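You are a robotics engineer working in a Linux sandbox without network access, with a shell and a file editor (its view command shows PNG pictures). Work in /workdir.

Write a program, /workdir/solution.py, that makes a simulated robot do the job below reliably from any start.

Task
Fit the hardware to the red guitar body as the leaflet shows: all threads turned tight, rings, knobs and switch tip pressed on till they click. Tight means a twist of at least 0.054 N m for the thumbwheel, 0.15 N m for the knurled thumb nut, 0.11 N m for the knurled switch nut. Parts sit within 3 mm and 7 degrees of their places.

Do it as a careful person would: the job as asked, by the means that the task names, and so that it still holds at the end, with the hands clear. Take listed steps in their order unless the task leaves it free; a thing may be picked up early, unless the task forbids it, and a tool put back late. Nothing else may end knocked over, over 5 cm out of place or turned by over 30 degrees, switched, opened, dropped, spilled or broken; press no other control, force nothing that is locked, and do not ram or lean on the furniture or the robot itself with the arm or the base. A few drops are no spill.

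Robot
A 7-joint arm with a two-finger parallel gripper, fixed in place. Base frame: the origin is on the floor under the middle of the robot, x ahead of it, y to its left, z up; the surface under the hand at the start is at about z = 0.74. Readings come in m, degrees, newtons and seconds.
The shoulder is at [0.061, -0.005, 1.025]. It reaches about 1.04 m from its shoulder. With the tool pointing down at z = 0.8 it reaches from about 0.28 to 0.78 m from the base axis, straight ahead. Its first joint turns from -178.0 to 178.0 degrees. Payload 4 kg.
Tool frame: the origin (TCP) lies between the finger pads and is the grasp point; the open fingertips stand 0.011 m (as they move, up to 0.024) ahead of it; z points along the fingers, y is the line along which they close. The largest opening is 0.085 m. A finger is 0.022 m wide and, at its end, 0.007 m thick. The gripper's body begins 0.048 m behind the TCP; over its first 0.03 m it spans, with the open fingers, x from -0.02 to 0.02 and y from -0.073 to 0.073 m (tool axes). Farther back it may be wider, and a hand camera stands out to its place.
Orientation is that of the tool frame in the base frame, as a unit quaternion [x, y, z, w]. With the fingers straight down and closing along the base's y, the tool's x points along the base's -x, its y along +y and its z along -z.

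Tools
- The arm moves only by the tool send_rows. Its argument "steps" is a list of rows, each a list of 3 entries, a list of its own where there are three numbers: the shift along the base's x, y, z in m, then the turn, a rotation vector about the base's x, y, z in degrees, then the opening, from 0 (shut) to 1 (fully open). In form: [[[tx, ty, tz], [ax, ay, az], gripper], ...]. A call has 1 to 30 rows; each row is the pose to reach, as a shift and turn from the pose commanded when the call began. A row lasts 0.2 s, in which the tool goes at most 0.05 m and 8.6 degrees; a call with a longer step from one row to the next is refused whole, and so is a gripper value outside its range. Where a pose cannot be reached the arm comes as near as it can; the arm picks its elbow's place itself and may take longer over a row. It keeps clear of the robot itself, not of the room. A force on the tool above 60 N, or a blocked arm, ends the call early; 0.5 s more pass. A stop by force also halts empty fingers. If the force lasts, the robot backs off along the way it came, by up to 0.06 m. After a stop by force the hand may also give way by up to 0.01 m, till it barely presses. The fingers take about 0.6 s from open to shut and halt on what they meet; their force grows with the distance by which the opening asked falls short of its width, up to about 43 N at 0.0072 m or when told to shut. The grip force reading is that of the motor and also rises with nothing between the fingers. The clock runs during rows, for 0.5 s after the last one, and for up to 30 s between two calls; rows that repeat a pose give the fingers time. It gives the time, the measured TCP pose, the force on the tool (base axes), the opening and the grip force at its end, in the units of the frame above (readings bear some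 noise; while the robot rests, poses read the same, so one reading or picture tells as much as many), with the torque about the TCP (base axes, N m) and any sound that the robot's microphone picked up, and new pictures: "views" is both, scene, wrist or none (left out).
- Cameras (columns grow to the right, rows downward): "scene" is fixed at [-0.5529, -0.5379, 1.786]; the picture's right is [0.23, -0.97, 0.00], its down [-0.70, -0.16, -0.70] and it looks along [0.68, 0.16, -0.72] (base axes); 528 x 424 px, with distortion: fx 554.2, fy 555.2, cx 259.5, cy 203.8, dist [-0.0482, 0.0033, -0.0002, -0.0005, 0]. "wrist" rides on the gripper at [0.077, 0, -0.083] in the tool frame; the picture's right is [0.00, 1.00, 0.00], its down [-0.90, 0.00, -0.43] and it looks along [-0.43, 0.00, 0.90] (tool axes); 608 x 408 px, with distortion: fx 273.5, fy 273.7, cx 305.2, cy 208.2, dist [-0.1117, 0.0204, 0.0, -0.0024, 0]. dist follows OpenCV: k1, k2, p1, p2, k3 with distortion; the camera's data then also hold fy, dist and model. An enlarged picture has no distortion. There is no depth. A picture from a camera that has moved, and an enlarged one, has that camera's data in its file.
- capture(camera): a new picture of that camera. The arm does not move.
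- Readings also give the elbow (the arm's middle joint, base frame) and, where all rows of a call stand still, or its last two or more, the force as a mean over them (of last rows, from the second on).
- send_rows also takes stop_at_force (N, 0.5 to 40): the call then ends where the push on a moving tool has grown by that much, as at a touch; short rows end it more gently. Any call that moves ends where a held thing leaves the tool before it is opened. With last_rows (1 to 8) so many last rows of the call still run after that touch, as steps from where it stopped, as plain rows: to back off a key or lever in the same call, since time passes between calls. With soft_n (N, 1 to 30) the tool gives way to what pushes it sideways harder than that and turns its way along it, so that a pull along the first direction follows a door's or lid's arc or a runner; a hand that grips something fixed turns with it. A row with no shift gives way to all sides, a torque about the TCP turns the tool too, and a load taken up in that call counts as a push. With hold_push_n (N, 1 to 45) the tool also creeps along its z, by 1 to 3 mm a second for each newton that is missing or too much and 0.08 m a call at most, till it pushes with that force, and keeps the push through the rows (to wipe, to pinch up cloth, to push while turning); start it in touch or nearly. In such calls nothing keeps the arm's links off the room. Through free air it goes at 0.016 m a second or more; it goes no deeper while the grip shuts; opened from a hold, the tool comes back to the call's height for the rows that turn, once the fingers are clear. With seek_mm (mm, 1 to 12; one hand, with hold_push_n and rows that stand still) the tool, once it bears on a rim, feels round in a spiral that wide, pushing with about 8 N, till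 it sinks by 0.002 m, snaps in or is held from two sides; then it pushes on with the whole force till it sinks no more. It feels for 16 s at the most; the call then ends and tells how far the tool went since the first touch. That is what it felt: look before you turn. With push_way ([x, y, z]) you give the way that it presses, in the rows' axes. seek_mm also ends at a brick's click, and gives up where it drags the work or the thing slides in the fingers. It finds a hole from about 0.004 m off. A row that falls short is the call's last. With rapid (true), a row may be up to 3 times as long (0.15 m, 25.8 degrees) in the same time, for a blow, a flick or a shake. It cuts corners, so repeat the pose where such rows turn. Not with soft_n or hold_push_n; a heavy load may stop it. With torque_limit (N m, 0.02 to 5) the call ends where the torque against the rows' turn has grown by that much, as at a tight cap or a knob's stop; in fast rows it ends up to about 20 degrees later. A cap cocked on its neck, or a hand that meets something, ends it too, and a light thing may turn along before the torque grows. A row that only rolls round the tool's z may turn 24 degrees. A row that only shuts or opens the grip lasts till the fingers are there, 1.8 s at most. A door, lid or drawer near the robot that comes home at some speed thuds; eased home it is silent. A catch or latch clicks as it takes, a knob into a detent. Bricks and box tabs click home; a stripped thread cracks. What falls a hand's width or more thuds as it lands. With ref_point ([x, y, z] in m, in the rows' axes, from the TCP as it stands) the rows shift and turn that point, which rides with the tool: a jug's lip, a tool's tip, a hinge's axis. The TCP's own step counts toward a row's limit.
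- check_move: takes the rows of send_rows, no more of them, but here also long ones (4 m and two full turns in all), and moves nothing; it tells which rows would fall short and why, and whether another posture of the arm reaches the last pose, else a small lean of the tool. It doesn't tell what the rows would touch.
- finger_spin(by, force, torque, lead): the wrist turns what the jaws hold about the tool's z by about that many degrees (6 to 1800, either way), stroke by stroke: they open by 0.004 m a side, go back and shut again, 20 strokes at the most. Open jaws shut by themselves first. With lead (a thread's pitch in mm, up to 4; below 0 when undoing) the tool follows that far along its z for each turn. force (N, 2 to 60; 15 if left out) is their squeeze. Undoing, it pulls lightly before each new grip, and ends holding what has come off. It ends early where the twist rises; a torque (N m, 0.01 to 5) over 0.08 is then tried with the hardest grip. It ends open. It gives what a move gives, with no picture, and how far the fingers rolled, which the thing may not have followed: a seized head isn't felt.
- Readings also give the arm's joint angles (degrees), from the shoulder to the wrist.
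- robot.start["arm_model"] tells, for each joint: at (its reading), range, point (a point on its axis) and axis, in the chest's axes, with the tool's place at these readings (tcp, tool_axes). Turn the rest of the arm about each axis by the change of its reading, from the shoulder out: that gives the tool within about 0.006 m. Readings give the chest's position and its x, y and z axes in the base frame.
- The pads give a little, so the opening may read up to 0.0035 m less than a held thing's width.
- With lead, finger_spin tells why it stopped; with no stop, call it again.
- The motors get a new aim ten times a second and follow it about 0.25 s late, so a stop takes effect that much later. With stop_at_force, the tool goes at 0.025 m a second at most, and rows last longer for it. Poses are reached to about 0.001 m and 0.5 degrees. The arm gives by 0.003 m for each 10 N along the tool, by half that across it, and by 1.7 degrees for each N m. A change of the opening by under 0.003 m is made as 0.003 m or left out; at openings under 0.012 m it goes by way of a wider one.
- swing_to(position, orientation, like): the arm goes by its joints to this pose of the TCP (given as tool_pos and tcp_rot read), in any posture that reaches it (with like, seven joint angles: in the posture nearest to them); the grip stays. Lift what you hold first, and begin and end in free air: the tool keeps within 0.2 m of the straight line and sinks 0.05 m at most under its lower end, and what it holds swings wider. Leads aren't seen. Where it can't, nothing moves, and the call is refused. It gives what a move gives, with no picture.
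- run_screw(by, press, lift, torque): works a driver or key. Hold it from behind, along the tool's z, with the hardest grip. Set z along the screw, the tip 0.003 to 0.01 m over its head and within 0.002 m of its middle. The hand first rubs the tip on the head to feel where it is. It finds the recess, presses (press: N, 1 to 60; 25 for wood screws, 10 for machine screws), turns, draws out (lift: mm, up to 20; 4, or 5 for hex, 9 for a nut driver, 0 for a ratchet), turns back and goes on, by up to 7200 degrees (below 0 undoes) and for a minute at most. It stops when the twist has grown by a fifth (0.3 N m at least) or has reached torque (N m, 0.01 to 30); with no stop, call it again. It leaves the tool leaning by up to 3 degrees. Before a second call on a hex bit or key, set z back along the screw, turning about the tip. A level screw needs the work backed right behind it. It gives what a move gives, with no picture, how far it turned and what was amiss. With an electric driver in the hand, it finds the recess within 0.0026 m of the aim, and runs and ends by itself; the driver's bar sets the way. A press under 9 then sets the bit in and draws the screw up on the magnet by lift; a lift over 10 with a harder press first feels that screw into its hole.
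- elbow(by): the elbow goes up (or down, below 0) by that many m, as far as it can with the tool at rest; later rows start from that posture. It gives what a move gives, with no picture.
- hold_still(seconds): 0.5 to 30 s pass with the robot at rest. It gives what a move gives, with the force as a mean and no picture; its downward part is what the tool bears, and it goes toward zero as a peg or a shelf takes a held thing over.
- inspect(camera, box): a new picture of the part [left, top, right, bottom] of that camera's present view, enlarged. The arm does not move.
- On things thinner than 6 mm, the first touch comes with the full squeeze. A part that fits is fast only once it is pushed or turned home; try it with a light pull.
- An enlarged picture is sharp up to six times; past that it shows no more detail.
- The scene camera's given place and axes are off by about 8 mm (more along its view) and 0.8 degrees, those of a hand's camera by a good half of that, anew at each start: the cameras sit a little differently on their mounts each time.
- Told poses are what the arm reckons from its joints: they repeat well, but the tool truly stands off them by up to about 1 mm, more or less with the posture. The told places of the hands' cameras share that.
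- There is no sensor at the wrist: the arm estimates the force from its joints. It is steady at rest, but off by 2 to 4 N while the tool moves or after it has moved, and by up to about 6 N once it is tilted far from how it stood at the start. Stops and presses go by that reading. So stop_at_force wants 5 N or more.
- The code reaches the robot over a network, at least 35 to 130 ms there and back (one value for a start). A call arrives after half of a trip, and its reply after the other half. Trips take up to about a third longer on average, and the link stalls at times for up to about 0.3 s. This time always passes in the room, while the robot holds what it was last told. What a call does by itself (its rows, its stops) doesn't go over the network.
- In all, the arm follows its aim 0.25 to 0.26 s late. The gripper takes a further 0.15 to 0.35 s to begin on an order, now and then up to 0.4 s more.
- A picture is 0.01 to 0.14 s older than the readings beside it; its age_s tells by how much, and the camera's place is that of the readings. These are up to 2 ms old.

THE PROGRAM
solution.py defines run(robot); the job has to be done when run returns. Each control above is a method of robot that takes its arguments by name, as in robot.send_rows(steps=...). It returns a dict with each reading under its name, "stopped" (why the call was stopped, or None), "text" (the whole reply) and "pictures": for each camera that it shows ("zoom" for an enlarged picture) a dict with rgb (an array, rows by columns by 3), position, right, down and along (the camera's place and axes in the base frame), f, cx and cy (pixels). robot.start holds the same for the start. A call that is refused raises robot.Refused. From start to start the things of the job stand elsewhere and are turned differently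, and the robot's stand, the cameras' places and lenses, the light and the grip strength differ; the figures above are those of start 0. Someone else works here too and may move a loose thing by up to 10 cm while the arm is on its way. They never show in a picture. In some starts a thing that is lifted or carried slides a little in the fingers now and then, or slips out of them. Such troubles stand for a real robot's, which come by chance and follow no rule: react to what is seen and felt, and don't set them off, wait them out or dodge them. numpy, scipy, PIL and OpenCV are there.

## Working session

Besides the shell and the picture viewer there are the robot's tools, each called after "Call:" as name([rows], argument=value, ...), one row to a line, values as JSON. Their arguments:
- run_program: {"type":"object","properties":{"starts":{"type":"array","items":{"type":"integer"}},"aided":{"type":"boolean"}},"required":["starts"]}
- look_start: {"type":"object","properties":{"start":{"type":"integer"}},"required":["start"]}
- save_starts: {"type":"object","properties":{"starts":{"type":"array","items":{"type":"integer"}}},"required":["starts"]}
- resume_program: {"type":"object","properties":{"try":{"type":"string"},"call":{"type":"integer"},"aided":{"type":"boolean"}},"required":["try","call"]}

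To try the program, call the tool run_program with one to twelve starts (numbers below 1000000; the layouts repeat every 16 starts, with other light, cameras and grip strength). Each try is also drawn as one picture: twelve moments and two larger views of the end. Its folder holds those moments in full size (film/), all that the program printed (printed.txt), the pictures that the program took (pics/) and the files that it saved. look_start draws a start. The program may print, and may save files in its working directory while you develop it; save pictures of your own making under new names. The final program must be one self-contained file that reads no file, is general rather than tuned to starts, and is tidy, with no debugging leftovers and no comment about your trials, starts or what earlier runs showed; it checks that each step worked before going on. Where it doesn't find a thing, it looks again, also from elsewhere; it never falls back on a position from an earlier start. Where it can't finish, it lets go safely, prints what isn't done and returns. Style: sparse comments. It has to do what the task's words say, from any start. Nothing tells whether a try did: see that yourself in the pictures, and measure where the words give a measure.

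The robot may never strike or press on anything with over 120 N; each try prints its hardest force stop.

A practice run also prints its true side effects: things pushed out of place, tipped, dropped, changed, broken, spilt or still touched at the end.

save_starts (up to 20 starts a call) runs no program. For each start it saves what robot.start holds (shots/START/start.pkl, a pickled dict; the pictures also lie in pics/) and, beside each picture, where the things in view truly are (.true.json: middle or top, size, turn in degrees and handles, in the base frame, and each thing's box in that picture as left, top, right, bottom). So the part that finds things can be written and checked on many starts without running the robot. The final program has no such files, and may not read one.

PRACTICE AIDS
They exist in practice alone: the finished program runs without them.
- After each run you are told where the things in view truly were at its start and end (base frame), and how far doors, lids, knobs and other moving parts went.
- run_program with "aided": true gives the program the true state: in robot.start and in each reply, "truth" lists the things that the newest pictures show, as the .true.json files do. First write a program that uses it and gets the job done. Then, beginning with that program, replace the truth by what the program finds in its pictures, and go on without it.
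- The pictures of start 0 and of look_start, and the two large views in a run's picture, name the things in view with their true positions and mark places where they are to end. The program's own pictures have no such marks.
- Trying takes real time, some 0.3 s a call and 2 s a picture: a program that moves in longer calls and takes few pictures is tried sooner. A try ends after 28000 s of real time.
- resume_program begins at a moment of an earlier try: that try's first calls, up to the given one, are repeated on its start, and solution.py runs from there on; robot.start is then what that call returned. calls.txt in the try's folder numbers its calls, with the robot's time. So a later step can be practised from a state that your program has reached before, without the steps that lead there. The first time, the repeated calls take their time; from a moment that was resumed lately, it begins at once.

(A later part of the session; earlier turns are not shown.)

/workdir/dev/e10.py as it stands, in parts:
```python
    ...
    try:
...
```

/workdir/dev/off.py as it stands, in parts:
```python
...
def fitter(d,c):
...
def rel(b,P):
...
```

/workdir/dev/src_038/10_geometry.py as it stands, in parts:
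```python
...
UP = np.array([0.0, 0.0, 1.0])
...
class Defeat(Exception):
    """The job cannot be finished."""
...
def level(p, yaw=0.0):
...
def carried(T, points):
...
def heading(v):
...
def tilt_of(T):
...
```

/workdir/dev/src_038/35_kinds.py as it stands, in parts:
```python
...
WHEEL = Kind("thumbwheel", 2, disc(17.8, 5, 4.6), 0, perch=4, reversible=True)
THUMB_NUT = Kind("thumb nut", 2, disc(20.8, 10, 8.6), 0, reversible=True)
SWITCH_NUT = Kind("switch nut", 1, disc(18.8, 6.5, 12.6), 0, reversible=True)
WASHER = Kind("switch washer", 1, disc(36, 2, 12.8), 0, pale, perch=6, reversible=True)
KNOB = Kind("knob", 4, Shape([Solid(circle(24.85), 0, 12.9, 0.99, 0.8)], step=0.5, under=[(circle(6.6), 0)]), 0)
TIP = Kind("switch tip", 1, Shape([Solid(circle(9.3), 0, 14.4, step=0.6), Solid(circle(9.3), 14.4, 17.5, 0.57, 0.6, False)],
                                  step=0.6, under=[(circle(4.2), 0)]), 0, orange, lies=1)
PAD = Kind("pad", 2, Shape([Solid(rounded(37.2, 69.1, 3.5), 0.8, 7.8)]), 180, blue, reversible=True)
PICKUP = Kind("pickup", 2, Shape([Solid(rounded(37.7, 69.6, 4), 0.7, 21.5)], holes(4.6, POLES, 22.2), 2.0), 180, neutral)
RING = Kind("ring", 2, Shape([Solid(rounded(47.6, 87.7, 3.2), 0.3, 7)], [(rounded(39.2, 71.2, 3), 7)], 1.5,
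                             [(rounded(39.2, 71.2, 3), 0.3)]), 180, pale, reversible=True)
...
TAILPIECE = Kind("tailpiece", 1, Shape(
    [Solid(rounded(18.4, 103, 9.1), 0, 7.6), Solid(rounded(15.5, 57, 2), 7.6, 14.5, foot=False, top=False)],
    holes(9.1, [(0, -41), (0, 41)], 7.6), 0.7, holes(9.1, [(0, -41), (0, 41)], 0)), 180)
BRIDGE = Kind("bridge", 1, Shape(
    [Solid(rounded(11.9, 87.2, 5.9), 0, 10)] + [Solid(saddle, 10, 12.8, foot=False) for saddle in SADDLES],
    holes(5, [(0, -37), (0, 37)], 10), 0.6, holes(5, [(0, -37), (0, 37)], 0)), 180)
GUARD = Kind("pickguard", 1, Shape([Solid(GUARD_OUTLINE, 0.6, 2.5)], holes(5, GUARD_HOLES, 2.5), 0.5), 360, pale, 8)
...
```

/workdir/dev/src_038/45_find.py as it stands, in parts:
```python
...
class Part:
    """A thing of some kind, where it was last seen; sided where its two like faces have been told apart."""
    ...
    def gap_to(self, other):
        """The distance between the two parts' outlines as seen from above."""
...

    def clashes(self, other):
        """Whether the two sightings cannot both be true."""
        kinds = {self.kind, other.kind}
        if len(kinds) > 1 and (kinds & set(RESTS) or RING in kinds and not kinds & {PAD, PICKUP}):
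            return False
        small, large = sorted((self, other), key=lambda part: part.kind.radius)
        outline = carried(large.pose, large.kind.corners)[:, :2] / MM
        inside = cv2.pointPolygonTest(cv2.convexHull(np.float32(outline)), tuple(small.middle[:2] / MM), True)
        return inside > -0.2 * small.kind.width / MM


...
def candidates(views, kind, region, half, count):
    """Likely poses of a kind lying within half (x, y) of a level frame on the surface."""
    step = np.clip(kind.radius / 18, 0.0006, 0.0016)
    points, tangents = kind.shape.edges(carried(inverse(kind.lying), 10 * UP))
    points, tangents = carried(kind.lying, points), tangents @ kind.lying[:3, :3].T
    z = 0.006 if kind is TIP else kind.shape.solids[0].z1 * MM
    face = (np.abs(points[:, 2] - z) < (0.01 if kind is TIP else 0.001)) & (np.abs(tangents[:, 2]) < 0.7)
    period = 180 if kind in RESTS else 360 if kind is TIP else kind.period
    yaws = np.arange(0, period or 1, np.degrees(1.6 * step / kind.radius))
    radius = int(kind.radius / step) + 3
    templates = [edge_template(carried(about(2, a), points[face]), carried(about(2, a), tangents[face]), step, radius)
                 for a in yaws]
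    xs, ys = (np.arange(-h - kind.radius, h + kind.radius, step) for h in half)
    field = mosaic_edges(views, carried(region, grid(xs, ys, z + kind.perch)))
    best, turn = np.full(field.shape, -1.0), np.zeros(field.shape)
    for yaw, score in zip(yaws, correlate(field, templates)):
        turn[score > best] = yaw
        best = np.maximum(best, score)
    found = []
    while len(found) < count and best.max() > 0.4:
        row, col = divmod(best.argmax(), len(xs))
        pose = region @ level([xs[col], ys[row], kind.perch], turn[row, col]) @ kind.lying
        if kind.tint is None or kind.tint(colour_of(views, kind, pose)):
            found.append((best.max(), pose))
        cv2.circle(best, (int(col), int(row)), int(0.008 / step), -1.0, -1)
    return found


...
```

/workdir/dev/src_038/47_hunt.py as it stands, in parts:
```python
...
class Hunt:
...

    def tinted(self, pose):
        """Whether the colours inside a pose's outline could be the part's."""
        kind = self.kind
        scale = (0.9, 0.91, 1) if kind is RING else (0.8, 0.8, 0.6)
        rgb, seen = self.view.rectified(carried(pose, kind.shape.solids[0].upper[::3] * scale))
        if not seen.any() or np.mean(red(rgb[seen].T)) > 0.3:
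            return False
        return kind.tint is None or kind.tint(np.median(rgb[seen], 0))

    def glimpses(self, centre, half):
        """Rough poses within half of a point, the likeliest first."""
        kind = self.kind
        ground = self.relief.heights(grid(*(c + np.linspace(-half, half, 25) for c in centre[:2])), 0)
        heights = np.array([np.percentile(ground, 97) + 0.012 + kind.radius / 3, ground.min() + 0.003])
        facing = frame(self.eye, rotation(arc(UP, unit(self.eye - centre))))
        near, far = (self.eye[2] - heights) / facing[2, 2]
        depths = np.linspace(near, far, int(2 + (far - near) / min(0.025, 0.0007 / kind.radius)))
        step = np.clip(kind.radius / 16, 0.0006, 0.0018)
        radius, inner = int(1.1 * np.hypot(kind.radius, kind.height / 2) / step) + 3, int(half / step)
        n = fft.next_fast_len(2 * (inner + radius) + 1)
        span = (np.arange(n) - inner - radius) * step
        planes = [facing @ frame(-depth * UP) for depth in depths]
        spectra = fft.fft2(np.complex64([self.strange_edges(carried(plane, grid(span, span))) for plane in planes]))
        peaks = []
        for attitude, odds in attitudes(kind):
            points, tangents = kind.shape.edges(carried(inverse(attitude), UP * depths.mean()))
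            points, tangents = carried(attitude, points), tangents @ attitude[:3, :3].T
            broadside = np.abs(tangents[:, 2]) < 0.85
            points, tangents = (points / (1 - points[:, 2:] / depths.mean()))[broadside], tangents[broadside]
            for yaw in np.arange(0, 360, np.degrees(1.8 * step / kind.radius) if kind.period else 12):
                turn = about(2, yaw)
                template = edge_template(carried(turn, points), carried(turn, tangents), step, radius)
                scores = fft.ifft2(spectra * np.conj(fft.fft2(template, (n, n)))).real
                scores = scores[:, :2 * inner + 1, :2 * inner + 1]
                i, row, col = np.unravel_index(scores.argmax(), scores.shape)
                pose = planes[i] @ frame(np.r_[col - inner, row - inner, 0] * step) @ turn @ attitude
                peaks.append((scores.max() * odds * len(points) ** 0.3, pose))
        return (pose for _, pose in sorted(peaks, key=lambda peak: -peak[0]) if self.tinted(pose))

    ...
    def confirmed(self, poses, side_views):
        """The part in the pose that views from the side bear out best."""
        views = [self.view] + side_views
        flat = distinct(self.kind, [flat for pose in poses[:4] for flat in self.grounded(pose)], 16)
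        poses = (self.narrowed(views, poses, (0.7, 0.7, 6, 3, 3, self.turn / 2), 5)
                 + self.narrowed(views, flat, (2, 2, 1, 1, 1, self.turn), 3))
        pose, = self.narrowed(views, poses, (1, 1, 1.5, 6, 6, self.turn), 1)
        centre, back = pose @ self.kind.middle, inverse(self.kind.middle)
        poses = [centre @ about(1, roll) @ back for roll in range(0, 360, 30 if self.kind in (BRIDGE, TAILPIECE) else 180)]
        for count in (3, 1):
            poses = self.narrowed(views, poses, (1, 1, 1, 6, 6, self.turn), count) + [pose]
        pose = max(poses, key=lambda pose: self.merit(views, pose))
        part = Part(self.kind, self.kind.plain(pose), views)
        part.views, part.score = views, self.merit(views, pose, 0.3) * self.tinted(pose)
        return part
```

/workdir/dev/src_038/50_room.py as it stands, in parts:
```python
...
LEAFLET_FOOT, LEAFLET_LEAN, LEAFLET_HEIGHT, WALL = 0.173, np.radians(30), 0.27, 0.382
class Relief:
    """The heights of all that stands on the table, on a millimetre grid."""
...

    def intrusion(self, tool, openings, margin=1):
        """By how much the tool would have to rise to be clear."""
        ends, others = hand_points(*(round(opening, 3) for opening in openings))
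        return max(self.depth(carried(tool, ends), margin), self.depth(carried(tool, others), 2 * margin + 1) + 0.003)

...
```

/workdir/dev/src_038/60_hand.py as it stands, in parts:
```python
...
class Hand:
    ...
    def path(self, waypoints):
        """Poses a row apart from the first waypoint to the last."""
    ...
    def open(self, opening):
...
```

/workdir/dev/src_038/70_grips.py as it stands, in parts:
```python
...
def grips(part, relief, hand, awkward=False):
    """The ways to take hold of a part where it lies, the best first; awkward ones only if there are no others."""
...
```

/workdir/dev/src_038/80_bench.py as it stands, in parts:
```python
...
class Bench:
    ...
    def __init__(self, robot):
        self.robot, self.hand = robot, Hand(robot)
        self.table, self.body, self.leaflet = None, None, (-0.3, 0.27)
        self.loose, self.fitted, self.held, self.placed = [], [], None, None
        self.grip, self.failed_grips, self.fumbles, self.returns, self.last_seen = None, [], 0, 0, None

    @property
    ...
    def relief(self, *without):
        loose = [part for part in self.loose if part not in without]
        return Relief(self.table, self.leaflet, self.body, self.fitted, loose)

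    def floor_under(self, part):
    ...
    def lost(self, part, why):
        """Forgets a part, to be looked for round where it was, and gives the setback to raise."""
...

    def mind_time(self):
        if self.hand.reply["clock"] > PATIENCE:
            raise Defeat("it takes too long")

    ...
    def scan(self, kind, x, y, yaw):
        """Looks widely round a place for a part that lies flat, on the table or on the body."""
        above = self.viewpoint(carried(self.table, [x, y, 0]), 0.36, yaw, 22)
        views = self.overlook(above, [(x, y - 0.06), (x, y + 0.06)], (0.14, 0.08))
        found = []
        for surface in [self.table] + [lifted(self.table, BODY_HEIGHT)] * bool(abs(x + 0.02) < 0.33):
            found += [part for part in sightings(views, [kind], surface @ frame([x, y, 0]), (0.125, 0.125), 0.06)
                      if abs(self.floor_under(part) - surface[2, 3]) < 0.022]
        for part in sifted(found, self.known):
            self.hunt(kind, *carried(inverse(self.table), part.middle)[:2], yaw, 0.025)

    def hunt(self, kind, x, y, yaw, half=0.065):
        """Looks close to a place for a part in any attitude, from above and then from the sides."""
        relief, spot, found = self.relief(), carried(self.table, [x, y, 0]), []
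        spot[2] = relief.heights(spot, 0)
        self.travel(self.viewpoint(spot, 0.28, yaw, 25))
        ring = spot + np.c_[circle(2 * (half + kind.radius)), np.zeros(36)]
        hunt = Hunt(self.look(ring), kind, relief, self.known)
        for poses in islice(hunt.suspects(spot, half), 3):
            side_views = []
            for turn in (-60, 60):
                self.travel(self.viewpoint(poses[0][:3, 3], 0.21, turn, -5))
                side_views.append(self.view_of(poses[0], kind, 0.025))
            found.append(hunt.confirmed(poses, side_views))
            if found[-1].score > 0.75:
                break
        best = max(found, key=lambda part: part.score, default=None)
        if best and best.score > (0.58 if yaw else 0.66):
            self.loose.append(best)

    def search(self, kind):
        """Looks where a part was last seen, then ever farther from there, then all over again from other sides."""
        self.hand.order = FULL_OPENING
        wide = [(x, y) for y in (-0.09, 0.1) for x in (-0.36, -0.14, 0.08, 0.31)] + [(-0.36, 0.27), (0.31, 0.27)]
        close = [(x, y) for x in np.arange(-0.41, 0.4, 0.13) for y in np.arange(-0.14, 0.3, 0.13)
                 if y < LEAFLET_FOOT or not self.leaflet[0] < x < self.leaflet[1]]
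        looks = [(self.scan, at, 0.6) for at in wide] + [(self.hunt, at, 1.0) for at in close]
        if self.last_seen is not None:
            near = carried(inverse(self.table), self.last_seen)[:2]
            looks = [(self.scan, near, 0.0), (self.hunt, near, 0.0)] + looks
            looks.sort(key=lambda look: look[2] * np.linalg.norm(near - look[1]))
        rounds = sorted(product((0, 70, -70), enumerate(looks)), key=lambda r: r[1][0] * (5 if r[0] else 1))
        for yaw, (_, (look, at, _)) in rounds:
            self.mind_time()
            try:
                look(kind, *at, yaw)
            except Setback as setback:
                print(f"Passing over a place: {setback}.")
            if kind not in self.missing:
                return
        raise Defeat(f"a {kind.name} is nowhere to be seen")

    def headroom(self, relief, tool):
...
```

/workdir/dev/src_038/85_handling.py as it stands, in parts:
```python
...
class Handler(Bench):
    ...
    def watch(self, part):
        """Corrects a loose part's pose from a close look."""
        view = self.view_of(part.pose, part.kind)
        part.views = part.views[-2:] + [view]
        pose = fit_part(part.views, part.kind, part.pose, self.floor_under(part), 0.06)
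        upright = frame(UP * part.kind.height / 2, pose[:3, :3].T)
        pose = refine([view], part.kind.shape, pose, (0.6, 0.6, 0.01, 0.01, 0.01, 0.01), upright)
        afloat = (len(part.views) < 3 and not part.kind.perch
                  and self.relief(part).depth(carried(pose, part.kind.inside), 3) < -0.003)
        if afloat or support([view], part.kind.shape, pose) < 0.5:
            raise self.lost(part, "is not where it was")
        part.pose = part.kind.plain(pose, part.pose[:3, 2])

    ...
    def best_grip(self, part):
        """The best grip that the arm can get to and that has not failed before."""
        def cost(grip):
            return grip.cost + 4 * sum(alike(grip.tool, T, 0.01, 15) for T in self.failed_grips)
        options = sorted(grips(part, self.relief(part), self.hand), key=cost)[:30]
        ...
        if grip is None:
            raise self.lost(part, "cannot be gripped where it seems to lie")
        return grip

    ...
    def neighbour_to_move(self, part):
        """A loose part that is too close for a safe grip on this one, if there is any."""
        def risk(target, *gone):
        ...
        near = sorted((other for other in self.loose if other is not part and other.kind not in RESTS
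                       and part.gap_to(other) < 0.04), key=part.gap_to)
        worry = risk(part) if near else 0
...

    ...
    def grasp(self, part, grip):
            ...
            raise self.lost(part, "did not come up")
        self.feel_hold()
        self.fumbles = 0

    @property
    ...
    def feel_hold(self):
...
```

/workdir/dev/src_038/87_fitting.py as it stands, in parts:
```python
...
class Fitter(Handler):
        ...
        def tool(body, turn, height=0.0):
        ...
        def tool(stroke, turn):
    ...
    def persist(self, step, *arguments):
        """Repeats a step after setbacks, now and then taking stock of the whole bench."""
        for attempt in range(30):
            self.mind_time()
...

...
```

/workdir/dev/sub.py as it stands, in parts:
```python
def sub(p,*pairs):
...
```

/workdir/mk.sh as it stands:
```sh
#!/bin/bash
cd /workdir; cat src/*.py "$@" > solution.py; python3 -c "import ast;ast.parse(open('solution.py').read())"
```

```bash
cd /workdir && ls runs | tr '\n' ' ' ; du -sh runs; df -h /workdir | tail -1; cat src/60_hand.py
```

```text
002_start1 003_start1 004_start1 005_start1 006_start1 008_start1 008_start11 009_start0 009_start2 009_start3 009_start4 009_start5 009_start6 009_start7 009_start8 010_start10 010_start11 010_start12 010_start13 010_start14 010_start15 010_start9 011_start1 012_start9 013_start9 014_start9 015_start9 016_start9 017_start9 018_start9 019_start9 020_start1 020_start3 020_start7 020_start9 021_start0 021_start11 021_start5 021_start7 022_start10 022_start2 022_start4 022_start6 023_start6 024_start6 025_start20 025_start22 025_start26 025_start27 025_start28 025_start30 026_start17 026_start18 026_start19 026_start21 026_start23 026_start24 026_start25 026_start29 026_start31 026_start32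 027_start23 028_start23 029_start0 029_start1 029_start10 029_start2 029_start3 029_start4 029_start5 029_start7 029_start8 029_start9 030_start0 031_start8 032_start0 032_start1 032_start10 032_start4 032_start5 032_start7 032_start9 033_start0 033_start1 033_start10 033_start5 033_start9 034_start34 034_start35 034_start36 034_start37 034_start38 034_start39 034_start40 034_start41 034_start42 034_start43 034_start45 034_start47 035_start21 035_start28 035_start35 035_start38 035_start39 035_start41 035_start45 035_start47 036_start48 036_start49 036_start50 036_start51 036_start52 036_start53 036_start54 036_start55 036_start56 036_start59 036_start60 036_start62 037_start0 037_start1 037_start2 037_start3 037_start4 037_start5 037_start8 038_start63 038_start64 038_start65 038_start66 038_start67 038_start68 038_start69 038_start70 038_start71 038_start72 038_start73 038_start74 6.7G	runs
/dev/vda        252G  8.2G   73G  11% /

# ---------------------------------------------------------------- the arm

FULL_OPENING = 0.085
ARM_GIVE = 0.0003


class Hand:
    """Moves the tool and takes pictures with its camera."""

    def __init__(self, robot):
        self.robot, self.reply = robot, robot.start
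        self.order = robot.start["grip_width"]
        self.mount = NOMINAL_MOUNT
        self.lens = robot.start["pictures"]["wrist"]
        self.offsets = []
        self.clicked = False
        model = robot.start["arm_model"]
        shoulder, elbow, wrist = (np.array(model["point"][i]) for i in (1, 3, 5))
        self.shoulder = np.r_[model["point"][0][:2], shoulder[2]] + robot.start["chest position"]
        self.links = [np.linalg.norm(v) for v in (elbow - shoulder, wrist - elbow, model["tcp"] - wrist)]

    @property
    def pose(self):
        return frame(self.reply["tool_pos"], Rotation.from_quat(self.reply["tcp_rot"]).as_matrix())

    @property
    def width(self):
        return self.reply["grip_width"]

    @property
    def flipped(self):
        """Whether the wrist has come to bend the other way, which leaves its last joint little room."""
        return self.reply["joint angles"][5] < 0

    def bearing(self, p):
        return heading(p - self.shoulder)

    def wrist(self, T):
        return T[:3, 3] - self.links[2] * T[:3, 2] - self.shoulder

    def joints(self, T):
        """Joint angles for a pose with the elbow up, or None where it is out of comfortable reach."""
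        upper, fore, _ = self.links
        w = self.wrist(T)
        d = np.linalg.norm(w)
        if not 0.27 < d < upper + fore - 0.008 or np.hypot(w[0], w[1]) < 0.17:
            return None
        bend = np.degrees(np.arccos((d * d - upper ** 2 - fore ** 2) / (2 * upper * fore)))
        raised = np.degrees(np.arccos(w[2] / d) - np.arccos((d * d + upper ** 2 - fore ** 2) / (2 * d * upper)))
        R = ((about(2, heading(w)) @ about(1, raised + bend)).T @ T @ about(2, 180))[:3, :3]
        roll, pitch, spin = heading(R[:, 2]), np.degrees(np.arccos(R[2, 2])), heading(R[2] * (-1, 1, 1))
        if abs(roll) > 130 or not 12 < pitch < 111 or abs(spin) > 155:
            return None
        return [heading(w), raised, 0.0, bend, -roll, pitch, -spin]

    def within_reach(self, T):
        """The pose, drawn toward the shoulder if need be."""
        w = self.wrist(T)
        room = np.sqrt(max((sum(self.links[:2]) - 0.007) ** 2 - w[2] ** 2, 0.01))
        excess = max(0.0, np.hypot(w[0], w[1]) - room)
        return frame(-excess * unit(w * (1, 1, 0))) @ T

    def call(self, control, **arguments):
        """Calls the robot, and listens for a part that snaps home or pops loose."""
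        try:
            reply = getattr(self.robot, control)(**arguments)
        except self.robot.Refused as refusal:
            raise Setback(f"the robot refused a call: {refusal}") from None
        for sound in re.findall("snap|pop", str(reply.get("heard"))):
            self.clicked = sound == "snap"
        return reply

    def ask(self, control, **arguments):
        self.reply = self.call(control, **arguments)
        return self.reply["stopped"]

    def rows(self, poses, openings=None):
        now = self.pose
        grips = np.clip(np.divide(openings or [self.order] * len(poses), FULL_OPENING), 0, 1)
        return [[(T[:3, 3] - now[:3, 3]).tolist(), np.degrees(rotvec(T @ inverse(now))).tolist(), float(grip)]
                for T, grip in zip(poses, grips)]

    def send(self, poses, openings=None, **options):
        return self.ask("send_rows", steps=self.rows(poses, openings), **options)

    def keeps_clear(self, *goals):
        """Whether the arm keeps off the robot's own stand on its way through the poses."""
        poses = self.path([self.pose, *goals])
        try:
            verdict = self.call("check_move", steps=self.rows(poses[::-1][::1 + len(poses) // 8][::-1]))
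        except Setback:
            return True
        return "robot's body" not in verdict["text"]

    def line(self, goal, step=0.03, rest=1, **options):
        """Goes straight to a nearby pose."""
        now = self.pose
        shift, turn = goal[:3, 3] - now[:3, 3], rotvec(goal @ inverse(now))
        n = int(min(30 - rest, 1 + max(np.linalg.norm(shift) / step, np.degrees(np.linalg.norm(turn)) / 8)))
        poses = [frame(now[:3, 3] + shift * s, rotation(turn * s) @ now[:3, :3]) for s in np.arange(1, n + 1) / n]
        return self.send(poses + poses[-1:] * rest, **options)

    def settle(self, goal):
        """Goes to a nearby pose and makes up for what the arm falls short of it."""
        self.line(goal, 0.01, rest=3)
        if not alike(self.pose, goal, 0.0002, 0.23):
            self.line(goal, rest=3)

    def unload(self):
        """Takes back what the arm has given under a push."""
        push = self.reply["wrist_force"][2]
        if push > 3.5:
            self.send([lifted(self.pose, (push - 1.5) * ARM_GIVE)] * 2)

    def lower(self, goal, force=7):
        """Creeps down to a pose till something is touched; tells how far above it the tool is."""
        self.line(goal, 0.001, stop_at_force=force)
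        self.unload()
        return self.pose[2, 3] - goal[2, 3]

    def seek(self):
        """Feels round under a light push for the way down."""
        self.send([self.pose] * 10, hold_push_n=9, push_way=[0, 0, -1], seek_mm=3)
        self.unload()

    def press(self, travel):
        """Pushes ever harder, and straight down, till there is a click or the tool has sunk by travel."""
        idle, floor = np.array(self.reply["wrist_force"]), self.pose[2, 3] - travel
        for step in [0.005] + [0.0025] * 12:
            force = np.array(self.reply["wrist_force"])
            if self.clicked or force[2] > 48 or self.pose[2, 3] < floor:
                break
            self.send([frame(np.r_[(force - idle)[:2] * ARM_GIVE / 3, -step]) @ self.pose] * 2)
        self.unload()
        self.unload()

    def roll(self, poses, opening, **options):
        """Sets the fingers at the first pose, then goes through the others."""
        openings, self.order = [self.order] + [opening] * (len(poses) + 1), opening
        return self.send(poses[:1] + poses + poses[-1:], openings, **options)

    def unwound(self, T):
        """Position, lean and yaw of a pose, the yaw counted the way the wrist can turn."""
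        lean = arc(-UP, T[:3, 2])
        bearing = self.bearing(T[:3, 3])
        yaw = bearing + wrapped(heading(rotation(-lean) @ T[:3, 0]) - bearing)
        return np.r_[T[:3, 3], np.degrees(lean[:2]), yaw]

    def path(self, waypoints):
        """Poses a row apart from the first waypoint to the last."""
        states = [self.unwound(T) for T in waypoints]
        poses = [waypoints[0]]
        for a, b in zip(states, states[1:]):
            turn = np.linalg.norm(b[3:5] - a[3:5]) + abs(b[5] - a[5])
            n = int(1 + max(np.linalg.norm(b[:3] - a[:3]) / 0.025, turn / 7.5))
            for s in np.linspace(a, b, n + 1)[1:]:
                lean = rotation(np.radians([s[3], s[4], 0]))
                poses.append(self.within_reach(frame(s[:3], lean @ pointing(s[:3], s[5])[:3, :3])))
        return poses[:-1] + waypoints[-1:]

    def follow(self, waypoints):
        """Goes through free air by way of the given poses."""
        poses = [self.pose]
        for T in waypoints:
            poses += self.path([poses[-1], T])[1:]
        if abs(self.reply["joint angles"][2]) > 45:
            self.ask("elbow", by=0.3)
        for i in range(1, len(poses), 22):
            rows = self.path([self.pose, poses[i]])[1:] + poses[i + 1:i + 22]
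            if self.send(rows) or not alike(self.pose, rows[-1], 0.015, 6):
                raise Setback(f"the arm was held up on its way ({self.reply['stopped'] or 'out of reach'})")

    def swing(self, T):
        """Goes to a pose by the joints, ending with the elbow up."""
        self.ask("swing_to", position=T[:3, 3].tolist(), like=[float(a) for a in self.joints(T)],
                 orientation=Rotation.from_matrix(T[:3, :3]).as_quat().tolist())

    def unflip(self):
        """Swings the wrist back to its usual posture, high above the table."""
        self.line(self.within_reach(lifted(self.pose, TABLE_Z + 0.36 - self.pose[2, 3])))
        bearing = self.bearing(self.pose[:3, 3])
        place = carried(level(np.r_[self.shoulder[:2], TABLE_Z + 0.36], bearing), [0.43, 0, 0])
        self.line(frame(place, self.pose[:3, :3]))
        self.swing(pointing(place, bearing, 35))

    def open(self, opening):
        self.order = opening
        self.send([self.pose] * 2)

    def wrap(self, picture):
        camera = told_pose(picture)
        tool = camera @ inverse(NOMINAL_MOUNT)
        self.offsets.append(tool[:3, 3] - self.reply["tool_pos"])
        tool[:3, 3] = self.reply["tool_pos"] + (self.offsets[-1] - np.mean(self.offsets, 0)) / 2
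        return View(picture, tool @ self.mount, tool, self.width)

    def zoom(self, centre, half):
        """The enlarged picture round a pixel of the hand camera."""
        size = np.array(self.lens["rgb"].shape[1::-1])
        half = np.clip(half, size / 12, size / 2)
        centre = np.clip(centre, half, size - half)
        corners = np.r_[centre - half, centre + half].round()
        return self.call("inspect", camera="wrist", box=[int(c) for c in corners])["pictures"]["zoom"]

    def look(self, points):
        """A view that takes in the given points."""
        uv = View(self.lens, self.pose @ self.mount).project(np.asarray(points))
        return self.wrap(self.zoom((uv.min(0) + uv.max(0)) / 2, np.ptp(uv, axis=0) / 2))

    def aimed(self, target, distance, yaw, lean):
        """A pose whose camera faces the target, leaning or turned otherwise where the reach asks for it."""
        outward = wrapped(self.bearing(target) - yaw)
        changes = sorted(product(np.linspace(0, 1, 5), range(-30, 56, 5)), key=lambda c: abs(c[1]) + 30 * c[0])
        for share, more in changes:
            T = pointing((0, 0, 0), yaw + share * outward, np.clip(lean + more, -25, 55))
            camera = T @ self.mount
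            T[:3, 3] = target - distance * camera[:3, 2] - camera[:3, 3]
            if self.joints(T):
                return T
        raise Setback("the camera cannot be brought there")
```

```bash
cd /workdir && cat > /tmp/ed1.py <<'EOF'
exec(open('dev/sub.py').read())
sub('src/45_find.py',('''    def clashes(self, other):
''','''    def lies_on(self, other):
        own, others = (carried(part.pose, part.kind.corners)[:, 2] for part in (self, other))
        return own.min() > others.max() - 0.002 and self.gap_to(other) < -self.kind.width / 2

    def clashes(self, other):
'''))
sub('src/50_room.py',('''    def intrusion(self, tool, openings, margin=1):
''','''    def behind_leaflet(self, point):
        x, y, _ = carried(self.back, point)
        return y > LEAFLET_FOOT and self.leaflet[0] < x < self.leaflet[1]

    def intrusion(self, tool, openings, margin=1):
'''))
sub('src/47_hunt.py',('''    def tinted(self, pose):
        """Whether the colours inside a pose's outline could be the part's."""
        kind = self.kind
''','''    def plausible(self, pose):
        """Whether the colours inside a pose's outline could be the part's, and it is not a drawing on the leaflet."""
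        kind = self.kind
        if self.relief.behind_leaflet(carried(pose, UP * kind.height / 2)):
            return False
'''),('if self.tinted(pose))','if self.plausible(pose))'),('* self.tinted(pose)','* self.plausible(pose)'))
sub('src/80_bench.py',('''        loose = [part for part in self.loose if part not in without]
        return Relief(self.table, self.leaflet, self.body, self.fitted, loose)
''','''        """The ground without some loose parts; whatever they lie on counts as firm."""
        loose = [part for part in self.loose if part not in without]
        firm = [part for part in loose if any(other.lies_on(part) for other in without)]
        return Relief(self.table, self.leaflet, self.body, self.fitted + firm, [part for part in loose if part not in firm])
'''),
('''        self.grip, self.failed_grips, self.fumbles, self.returns, self.last_seen = None, [], 0, 0, None
''','''        self.grip, self.failed_grips, self.fumbles, self.returns = None, [], 0, 0
        self.last_seen, self.doubts = None, []
'''),
('''    def mind_time(self):
''','''    def doubted(self, part, why):
        """Forgets a part that may never have been there; the next sighting at that place must be a better one."""
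        self.doubts.append(part.middle)
        return self.lost(part, why)

    def mind_time(self):
'''),
('''        found = []
        for surface in [self.table]''','''        relief, found = self.relief(), []
        for surface in [self.table]'''),
('''                      if abs(self.floor_under(part) - surface[2, 3]) < 0.022]
''','''                      if abs(self.floor_under(part) - surface[2, 3]) < 0.022 and not relief.behind_leaflet(part.middle)]
'''),
('''            found.append(hunt.confirmed(poses, side_views))
            if found[-1].score > 0.75:
''','''            part = hunt.confirmed(poses, side_views)
            part.score -= 0.06 * min(3, sum(np.linalg.norm(part.middle - place) < 0.015 for place in self.doubts))
            found.append(part)
            if part.score > 0.75:
'''),
('''        raise Defeat(f"a {kind.name} is nowhere to be seen")
''','''        trouble, self.doubts = Setback if self.doubts else Defeat, []
        raise trouble(f"a {kind.name} is nowhere to be seen")
'''))
sub('src/85_handling.py',('raise self.lost(part, "is not where it was")','raise self.doubted(part, "is not where it was")'),
('raise self.lost(part, "cannot be gripped where it seems to lie")','raise self.doubted(part, "cannot be gripped where it seems to lie")'),
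('''                       and part.gap_to(other) < 0.04), key=part.gap_to)''','''                       and part.gap_to(other) < 0.04 and not part.lies_on(other)), key=part.gap_to)'''),
('''        self.feel_hold()
        self.fumbles = 0
''','''        self.feel_hold()
        self.fumbles, self.doubts = 0, []
'''))
sub('src/87_fitting.py',('for attempt in range(30):','for attempt in range(40):'))
EOF
python3 /tmp/ed1.py && grep -n "tinted" src/*.py dev/*.py; cat dev/t_hind.py; cat dev/truth.py; cat dev/sum.sh
```

```text
dev/t_case.py:9:    sc,P=true_pose(h,V);print(i,kind.name,h['truth'][3],round(sc,2),[round(float(support([v],kind.shape,P)),2) for v in V],'merit',round(H.merit(V,P),2),round(H.merit(V[:1],P),2),H.tinted(P))
exec(open('/workdir/dev/off.py').read())
K={k.name:k for k in KINDS+RESTS}
class R_: pass
for s in map(int,sys.argv[1:]):
    D=loadrun(survey_dir(s));body=D['body'];zs=[e['view'] for e in D['log'] if e['tag']=='zone'];table=lifted(body,-.046)
    r=R_();r.start=pickle.load(open(f'/workdir/shots/{s}/start.pkl','rb'));f=Fitter(r);h=f.hand
    for n,P,c,sc in pickle.load(open(f'/workdir/v/find{s}.pkl','rb')):
        p=Part(K[n],lifted(P,.001));p.colour=c;f.loose.append(p)
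    f.leaflet=leaflet_sides(zs,table);f.body=lifted(body,.001);out=[];t0=time.time()
    f.search=None
    for job in JOBS:
        if job.kind in f.missing:
            out.append('missing '+job.name);f.fitted.append(Part(job.kind,f.body@job.seat));continue
        p=f.choose(job);o=f.neighbour_to_move(p)
        if o:
            G=grips(p,f.relief(p),h);Go=grips(o,f.relief(o),h)
            txt=f'{job.name}(r{min([g.risk for g in G]+[99]):.1f}) MOVE {o.kind.name} gap {p.gap_to(o)*1e3:.0f} r{Go[0].risk:.1f}'
            f.loose.remove(o);o.pose=Go[0].held;f.held=o;h.reply=dict(h.reply,grip_width=Go[0].width)
            pl=f.resting_places(o.kind.lying,f.table,TABLE_PATCHES,16);f.held=None
            txt+=f' places {len(pl)} {(carried(inverse(f.body),pl[0][0][:3,3])*1e3).round()[:2]}';o.pose=pl[0][0];f.loose.append(o)
            out.append(txt)
        G=grips(p,f.relief(p),h)
        if not G: out.append(f'{job.name} NONE')
        elif G[0].risk>1.6: out.append(f'{job.name} r{G[0].risk:.1f}/{min(g.risk for g in G):.1f} t{tilt_of(G[0].tool):.0f} {"F" if G[0].final else ""}')
        f.loose.remove(p);f.fitted.append(Part(job.kind,f.body@job.seat))
    print(s,f'{time.time()-t0:.0f}s','; '.join(out))
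TRUTH=[[]]
_zoom=Hand.zoom
def _z(s,centre,half):
    size=np.array(s.lens["rgb"].shape[1::-1]);half=np.clip(half,size/12,size/2);centre=np.clip(centre,half,size-half)
    r=s.call("inspect",camera="wrist",box=[int(c) for c in np.r_[centre-half,centre+half].round()])
    t=r.get('truth') or [];TRUTH[0]=t.get('things',t) if isinstance(t,dict) else t
    return r["pictures"]["zoom"]
Hand.zoom=_z
_keep=keep
def keep(tag,view,**k): _keep(tag,view,truth=[(t['name'],t['centre'],t['yaw'],t['tilt']) for t in TRUTH[0] if 'centre' in t and 'tilt' in t],**k)
def truth_near(f,kind,p):
    c=[t for t in TRUTH[0] if t['name'].endswith(kind.name) and 'centre' in t]
    if not c: return 'no truth'
    t=min(c,key=lambda t:np.linalg.norm(t['centre']-p))
    return f"true {carried(inverse(f.table),t['centre'])*1e3} tilt {t.get('tilt')} off {np.linalg.norm(t['centre']-p)*1e3:.0f}"
_hunt=Fitter.hunt
def _h(s,kind,x,y,yaw,half=.065):
    LOG.append(dict(tag='hunt',call=CALLS[0],kind=kind.name,at=(x,y,yaw,half),state={k:v for k,v in state(s).items() if k in('body','table','leaflet','parts')}));n=len(s.loose)
    _hunt(s,kind,x,y,yaw,half)
    if len(s.loose)>n: p=s.loose[-1];print(f'  FOUND score {p.score:.2f} tilt {np.degrees(np.arccos(np.clip(p.pose[2,2],-1,1))):.0f}',truth_near(s,kind,p.middle))
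Fitter.hunt=_h
#!/bin/bash
# usage: sum.sh RUNPREFIX  -> setbacks per start
for d in /workdir/runs/$1*; do echo "--- $(basename $d) $(grep -c '^== done' $d/printed.txt) done, $(grep '^== ' $d/printed.txt | tail -1 | sed 's/.*t=//') s"
awk '/^=====/{job=$2" "$3" "$4} /^Setback|Error|Defeat:/{print NR": ["job"] "$0} /MISSING/{sub(/.*MISSING/,""); if($0!=" []")print "MISSING"$0}' $d/printed.txt | cut -c1-140 | sed 's/Setback: //' | head -${2:-14}; done
```

```bash
cd /workdir && cat > dev/t_lies.py <<'EOF'
exec(open('/workdir/dev/off.py').read())
import re
def first(d): return min(int(re.findall(r'state_(\d+)',f)[0]) for f in glob.glob(f'/workdir/runs/{d}/state_*.pkl'))
ds=[os.path.basename(d) for d in sorted(glob.glob('/workdir/runs/034_*')+glob.glob('/workdir/runs/036_*'))]
for d in ds:
    f=fitter(d,first(d))
    print(d,[(a.kind.name,b.kind.name) for a in f.loose for b in f.loose if a is not b and a.lies_on(b)],end=' | ')
print()
d='036_start48';
for kind,under in [(SWITCH_NUT,GUARD),(WHEEL,GUARD),(WASHER,GUARD),(TIP,GUARD),(KNOB,PAD),(WHEEL,PAD),(SWITCH_NUT,PICKUP),(WHEEL,PICKUP),(THUMB_NUT,RING),(WHEEL,RING),(WASHER,RING),(BRIDGE,PAD),(TAILPIECE,PAD),(TAILPIECE,GUARD),(PAD,GUARD),(PAD,RING),(RING,GUARD)]:
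    f=fitter(d,first(d));p=next(p for p in f.loose if p.kind is kind);u=next(p for p in f.loose if p.kind is under)
    top=carried(u.pose,under.corners)[:,2].max()
    p.pose=level(np.r_[carried(u.pose,[0,0.04*(under is RING and kind is not PAD),0])[:2],top],20)@kind.lying
    t0=time.time();G=grips(p,f.relief(p),f.hand);o=f.neighbour_to_move(p)
    print(kind.name,'on',under.name,p.lies_on(u),len(G),G and f'risk {G[0].risk:.1f} bite {G[0].bite*1e3:.1f} final {G[0].final}',o and o.kind.name,f'{time.time()-t0:.0f}s')
EOF
timeout 500 python3 dev/t_lies.py
```

```text
034_start34 [] | 034_start35 [] | 034_start36 [] | 034_start37 [] | 034_start38 [] | 034_start39 [] | 034_start40 [] | 034_start41 [] | 034_start42 [] | 034_start43 [('switch washer', 'ring')] | 034_start45 [('plate', 'switch washer')] | 034_start47 [] | 036_start48 [] | 036_start49 [] | 036_start50 [] | 036_start51 [] | 036_start52 [] | 036_start53 [] | 036_start54 [] | 036_start55 [] | 036_start56 [] | 036_start59 [('switch washer', 'ring')] | 036_start60 [] | 036_start62 [('plate', 'switch washer')] | 
switch nut on pickguard True 185 risk 0.0 bite 5.5 final True None 0s
thumbwheel on pickguard True 183 risk 0.4 bite 4.6 final True None 0s
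switch washer on pickguard True 183 risk 3.7 bite 1.6 final True None 0s
switch tip on pickguard True 35 risk 0.0 bite 8.5 final False None 0s
knob on pad True 199 risk 0.0 bite 10.5 final True None 0s
thumbwheel on pad True 182 risk 0.4 bite 4.6 final True None 1s
switch nut on pickup True 244 risk 0.0 bite 5.5 final True None 0s
thumbwheel on pickup True 244 risk 0.4 bite 4.6 final True None 0s
thumb nut on ring True 185 risk 0.0 bite 7.5 final True None 1s
thumbwheel on ring True 175 risk 0.4 bite 4.6 final True None 1s
switch washer on ring True 35 risk 3.7 bite 1.6 final True None 1s
bridge on pad True 70 risk 0.0 bite 8.0 final True None 0s
tailpiece on pad True 56 risk 0.0 bite 12.5 final True None 0s
tailpiece on pickguard True 28 risk 0.0 bite 12.5 final True None 0s
pad on pickguard True 29 risk 0.0 bite 6.0 final True None 0s
pad on ring True 48 risk 1.8 bite 5.1 final True None 0s
ring on pickguard True 39 risk 0.0 bite 5.5 final True None 0s
```

```bash
cd /workdir && for d in 034_start43 036_start59; do awk '/===== switch washer/,/===== tailpiece/' runs/$d/printed.txt | cut -c1-190 | head -24; done; cat > /tmp/t.py <<'EOF'
exec(open('/workdir/dev/off.py').read())
import re
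def first(d): return min(int(re.findall(r'state_(\d+)',f)[0]) for f in glob.glob(f'/workdir/runs/{d}/state_*.pkl'))
for d in('034_start43','036_start59','034_start45','036_start62'):
    f=fitter(d,first(d));p=next(p for p in f.loose if p.kind is WASHER)
    for o in f.loose:
        if p.gap_to(o)<.01: print(d,o.kind.name,rel(f.table,o.pose),round(p.gap_to(o)*1e3,1))
EOF
timeout 200 python3 /tmp/t.py
```

```text
===== switch washer (129, 92)
 [136] watch [295.9  25.8   8. ] rot[ -0.3   0.  164.3] sup 0.95
 [139] watch [295.7  25.5   8.1] rot[ -0.4   0.1 155.4] sup 0.93
 [139] hindrance None
 [142] watch [295.7  25.1   8.1] rot[ -0.6   0.2 135.3] sup 0.95
 [145] watch [295.9  25.2   7.9] rot[ -0.7   0.3 134.6] sup 0.98
 [146] approach switch washer final=True risk=0.0 cost=2.1 tilt=29 width=36 open=47 held=[-7.6 -0.  20.1]
   #148 send stop_a=8 p[297.9  22.9 -16.7] F[-0.3  0.4 -0.2] w47.7 j=35,72  
 [150] grasp w=33.5 g=37
 [152] check_hold shift [ 0.3 -0.6 -0. ] rot [-0. -0. -0.] sup [0.94, 0.98, 0.93] w=33.5
 [153] sight_body [-1.7 -0.7] sup 0.80 0.80
   #157 send stop_a=7 p[129.3  88.3  26.9] F[0.  0.1 0.8] w33.5 j=8,35  
 [157] insert foot [-0.4  0.4  5.7] rot[0.2 0.1 0.2]
 [160] sits True [-0.3 -0.   0.6] rot[0.2 0.5 0. ] sup 0.94
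== done at call 160 t=367
===== tailpiece (-133, 0)
===== switch washer (129, 92)
 [144] watch [296.2  24.8   8.2] rot[   0.3    0.  -173.2] sup 0.95
 [147] watch [296.3  25.1   8.1] rot[ -0.5   0.2 145.2] sup 0.95
 [147] hindrance None
 [150] watch [296.4  25.1   8.2] rot[ -0.6   0.2 137.2] sup 0.98
 [151] approach switch washer final=True risk=0.0 cost=1.5 tilt=20 width=36 open=47 held=[-6.3  0.  20. ]
   #153 send stop_a=8 p[297.5  25.5 -17.2] F[1.2 0.1 0.9] w47.6 j=41,67  
 [155] grasp w=33.6 g=37
 [157] check_hold shift [ 0.1  0.1 -0. ] rot [-0.  -0.  -0.4] sup [0.95, 0.98, 0.82] w=33.6
 [158] sight_body [-0.3 -0.3] sup 0.85 0.85
   #162 send stop_a=7 p[128.3  90.7  25.7] F[-0.5  0.7  0.3] w33.6 j=22,4  
 [162] insert foot [-0.1 -0.1  4.6] rot[-0.2 -0.3 -0. ]
 [165] sits True [-0.6  0.1  0.7] rot[0.1 0.5 0.1] sup 0.97
== done at call 165 t=399
===== tailpiece (-133, 0)
034_start43 switch washer [296.6  25.5   8.3] z[0. 0. 1.] y[-0.82  0.58  0.  ] -35.9
034_start43 ring [264.3  36.4  -0.2] z[0. 0. 1.] y[-0.76  0.66 -0.  ] -28.9
034_start43 plate [348.9  30.1   1.2] z[-0.  0.  1.] y[ 0.  1. -0.] -4.9
036_start59 switch washer [295.8  24.8   8.3] z[0. 0. 1.] y[-0.83  0.56 -0.  ] -35.9
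036_start59 plate [348.1  29.6   1.2] z[-0.  0.  1.] y[-0.  1. -0.] -4.9
036_start59 ring [263.5  35.7   0. ] z[0. 0. 1.] y[-0.76  0.65 -0.  ] -28.9
034_start45 switch washer [340.5  28.4   0. ] z[0. 0. 1.] y[-0.88  0.47 -0.  ] -35.9
034_start45 plate [347.7  30.7   1.2] z[-0.  0.  1.] y[-0.  1. -0.] -50.0
036_start62 switch washer [338.9  30.6   0.3] z[-0.  0.  1.] y[-0.92 -0.38 -0.  ] -35.9
036_start62 plate [347.9  30.3   1.1] z[-0.  0.  1.] y[-0.  1. -0.] -48.1
```

```bash
cd /workdir && cat > /tmp/t.py <<'EOF'
exec(open('/workdir/dev/off.py').read())
import re
def first(d): return min(int(re.findall(r'state_(\d+)',f)[0]) for f in glob.glob(f'/workdir/runs/{d}/state_*.pkl'))
L=Part.lies_on
for d in('034_start43','036_start59'):
    f=fitter(d,first(d));p=next(p for p in f.loose if p.kind is WASHER)
    for fn in(L,lambda a,b:False):
        Part.lies_on=fn;G=grips(p,f.relief(p),f.hand)
        print(d,[(round(g.cost,1),round(g.bite*1e3,1),round(heading(g.tool[:3,0])),round(tilt_of(g.tool))) for g in G[:8]],f.neighbour_to_move(p))
EOF
timeout 200 python3 /tmp/t.py; cat dev/e13.py; cat dev/drops.sh
```

```text
034_start43 [(np.float64(1.5), np.float64(6.0), -20, 20), (np.float64(1.5), np.float64(5.5), 0, 15), (np.float64(1.6), np.float64(5.2), 180, 10), (np.float64(1.9), np.float64(5.6), 180, 20), (np.float64(2.0), np.float64(6.0), -20, 30), (np.float64(2.0), np.float64(4.4), -170, 10), (np.float64(2.1), np.float64(4.5), 170, 10), (np.float64(2.1), np.float64(6.0), -10, 30)] None
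034_start43 [(np.float64(1.5), np.float64(6.0), -20, 20), (np.float64(2.0), np.float64(6.0), -20, 30), (np.float64(2.4), np.float64(6.0), -20, 38), (np.float64(2.4), np.float64(5.6), -30, 38), (np.float64(2.4), np.float64(6.0), -30, 20), (np.float64(2.5), np.float64(6.0), 160, 30), (np.float64(2.7), np.float64(3.8), 170, 10), (np.float64(2.8), np.float64(6.0), 170, 38)] None
036_start59 [(np.float64(1.5), np.float64(6.0), -20, 20), (np.float64(1.7), np.float64(5.2), 0, 15), (np.float64(1.7), np.float64(5.0), 180, 10), (np.float64(1.8), np.float64(6.0), 160, 15), (np.float64(1.9), np.float64(6.0), -30, 30), (np.float64(2.0), np.float64(6.0), -20, 30), (np.float64(2.0), np.float64(5.3), 180, 20), (np.float64(2.1), np.float64(4.3), -170, 10)] None
036_start59 [(np.float64(1.5), np.float64(6.0), -20, 20), (np.float64(1.8), np.float64(6.0), 160, 15), (np.float64(2.0), np.float64(5.8), -30, 30), (np.float64(2.0), np.float64(6.0), -20, 30), (np.float64(2.4), np.float64(6.0), -20, 38), (np.float64(2.4), np.float64(6.0), -30, 20), (np.float64(2.5), np.float64(6.0), -10, 38), (np.float64(2.5), np.float64(6.0), 160, 30)] None
TRUTH=[[]]
_zoom=Hand.zoom
def _z(s,centre,half):
    size=np.array(s.lens["rgb"].shape[1::-1]);half=np.clip(half,size/12,size/2);centre=np.clip(centre,half,size-half)
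    r=s.robot.inspect(camera="wrist",box=[int(c) for c in np.r_[centre-half,centre+half].round()])
    t=r.get('truth') or [];TRUTH[0]=t.get('things',t) if isinstance(t,dict) else t
    return r["pictures"]["zoom"]
Hand.zoom=_z
_keep=keep
def keep(tag,view,**k): _keep(tag,view,truth=[(t['name'],t['centre'],t['yaw'],t['tilt']) for t in TRUTH[0] if 'centre' in t and 'tilt' in t],**k)
def truth_near(f,kind,p):
    c=[t for t in TRUTH[0] if t['name'].endswith(kind.name) and 'centre' in t]
    if not c: return 'no truth'
    t=min(c,key=lambda t:np.linalg.norm(t['centre']-p))
    return f"true {carried(inverse(f.table),t['centre'])*1e3} tilt {t.get('tilt')} off {np.linalg.norm(t['centre']-p)*1e3:.0f}"
_hunt=Fitter.hunt
def _h(s,kind,x,y,yaw,half=.065):
    LOG.append(dict(tag='hunt',call=CALLS[0],kind=kind.name,at=(x,y,yaw,half),state={k:v for k,v in state(s).items() if k in('body','table','leaflet','parts')}));n=len(s.loose)
    _hunt(s,kind,x,y,yaw,half)
    if len(s.loose)>n: p=s.loose[-1];print(f'  FOUND score {p.score:.2f} tilt {np.degrees(np.arccos(np.clip(p.pose[2,2],-1,1))):.0f}',truth_near(s,kind,p.middle))
Fitter.hunt=_h
def run(robot):
    global PATIENCE
    R=Traced(robot);f=Fitter(R);R.bench=f;hand=f.hand
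    rnd=np.random.default_rng(int(abs(robot.start['tool_pos'][0]*1e6)+abs(robot.start['tool_pos'][1]*1e4)+globals().get('SEED',0)))
    now=lambda:hand.reply['clock']
    def acquire(job):
        for _ in range(10):
            if not f.held:
                part=f.choose(job);f.study(part);target=f.neighbour_to_move(part) or part
                target.hinders=[] if target is part else [(part,.045)]
                f.grasp(target,f.approach(target));part.views=[]
            if f.grip.final and not f.held.hinders:
                f.travel(lifted(hand.pose,.02));f.check_hold();print('  HELD',truth_near(f,job.kind,carried(hand.pose,f.held.middle)));return
            f.failed_grips.append(f.grip.tool);f.set_aside()
        raise Setback('cannot be taken upright')
    def drop(job):
        for _ in range(200):
            mode=rnd.integers(3)
            if mode==0: at=np.array(job.at)+rnd.normal(size=2)*18
            elif mode==1: o=along(BODY_OUTLINE,0,5)[0];at=o[rnd.integers(len(o)),:2]*1e3+rnd.normal(size=2)*8
            else: at=rnd.uniform((-330,-120),(300,100))
            if not(-130<at[1]<110): continue
            p=carried(f.body,np.r_[at,0]*MM);T=pointing(p,hand.bearing(p)+rnd.uniform(-100,100),rnd.uniform(-10,25));relief=f.relief()
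            T[2,3]=TABLE_Z;T=lifted(T,f.headroom(relief,T)+rnd.uniform(0,.03))
            if hand.joints(T) and relief.gap(T,.085,f.load)>.02 and hand.keeps_clear(T): break
        f.travel(T);f.feel_hold();hand.open(min(hand.width+.004,.085));print('DROP',job.kind.name,at,f'from {(T[2,3]-TABLE_Z)*1e3:.0f}')
        f.lost(f.held,'dropped')
    try:
        f.persist(f.find_body);f.persist(f.survey);print('MISSING',[k.name for k in f.missing]);mark(f,'surveyed')
        names=globals().get('NAMES') or ['tailpiece']*3+['bridge']*3+['black pickup']*2+['pad','ring','pickguard','switch washer','thumbwheel','thumb nut','switch nut','switch tip','black knob','gold knob']
        bad=set()
        for name in rnd.permutation(names*2):
            job=next(j for j in JOBS if j.name==name)
            if now()>globals().get('CAP',2400) or job.kind in bad: continue
            print('=====',job.name,job.at);PATIENCE=now()+500;t0=None
            try:
                f.persist(acquire,job);f.persist(lambda:(f.held or acquire(job),drop(job)));t0=now();PATIENCE=t0+700;f.failed_grips=[]
                f.recover();f.persist(acquire,job);print(f'RESULT ok {name} {now()-t0:.0f}s')
                f.held.hinders=[(f.held,-1)];PATIENCE=now()+500;f.persist(lambda:f.held and f.set_aside());f.failed_grips=[];mark(f,'done')
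            except (Defeat,Setback) as e:
                print(f'RESULT FAIL {name} {now()-(t0 or now()):.0f}s',e);bad.add(job.kind);PATIENCE=now()+500;f.withdraw()
    except Exception: _tb.print_exc(file=_sys.stdout)
    dump();print(' '*3000);print('END')
#!/bin/bash
for d in /workdir/runs/$1*; do echo "--- $(basename $d): $(awk '/^DROP/{n=NR;s=0} /^Setback/{s++} /^RESULT/{t=$0;sub(/RESULT /,"",t);sub(/^ok /,"",t); printf "%s%s; ", t, (s||$2=="FAIL")?" ("s" sb @"n")":""} /Error/{printf "%s @%d; ",$0,NR}' $d/printed.txt)"; done
```

```bash
cd /workdir && ./mk.sh dev/devtools.py dev/truth.py dev/e14.py dev/e10.py && python3 -c "import ast;ast.parse(open('solution.py').read())"
```

```text
(no output)
```

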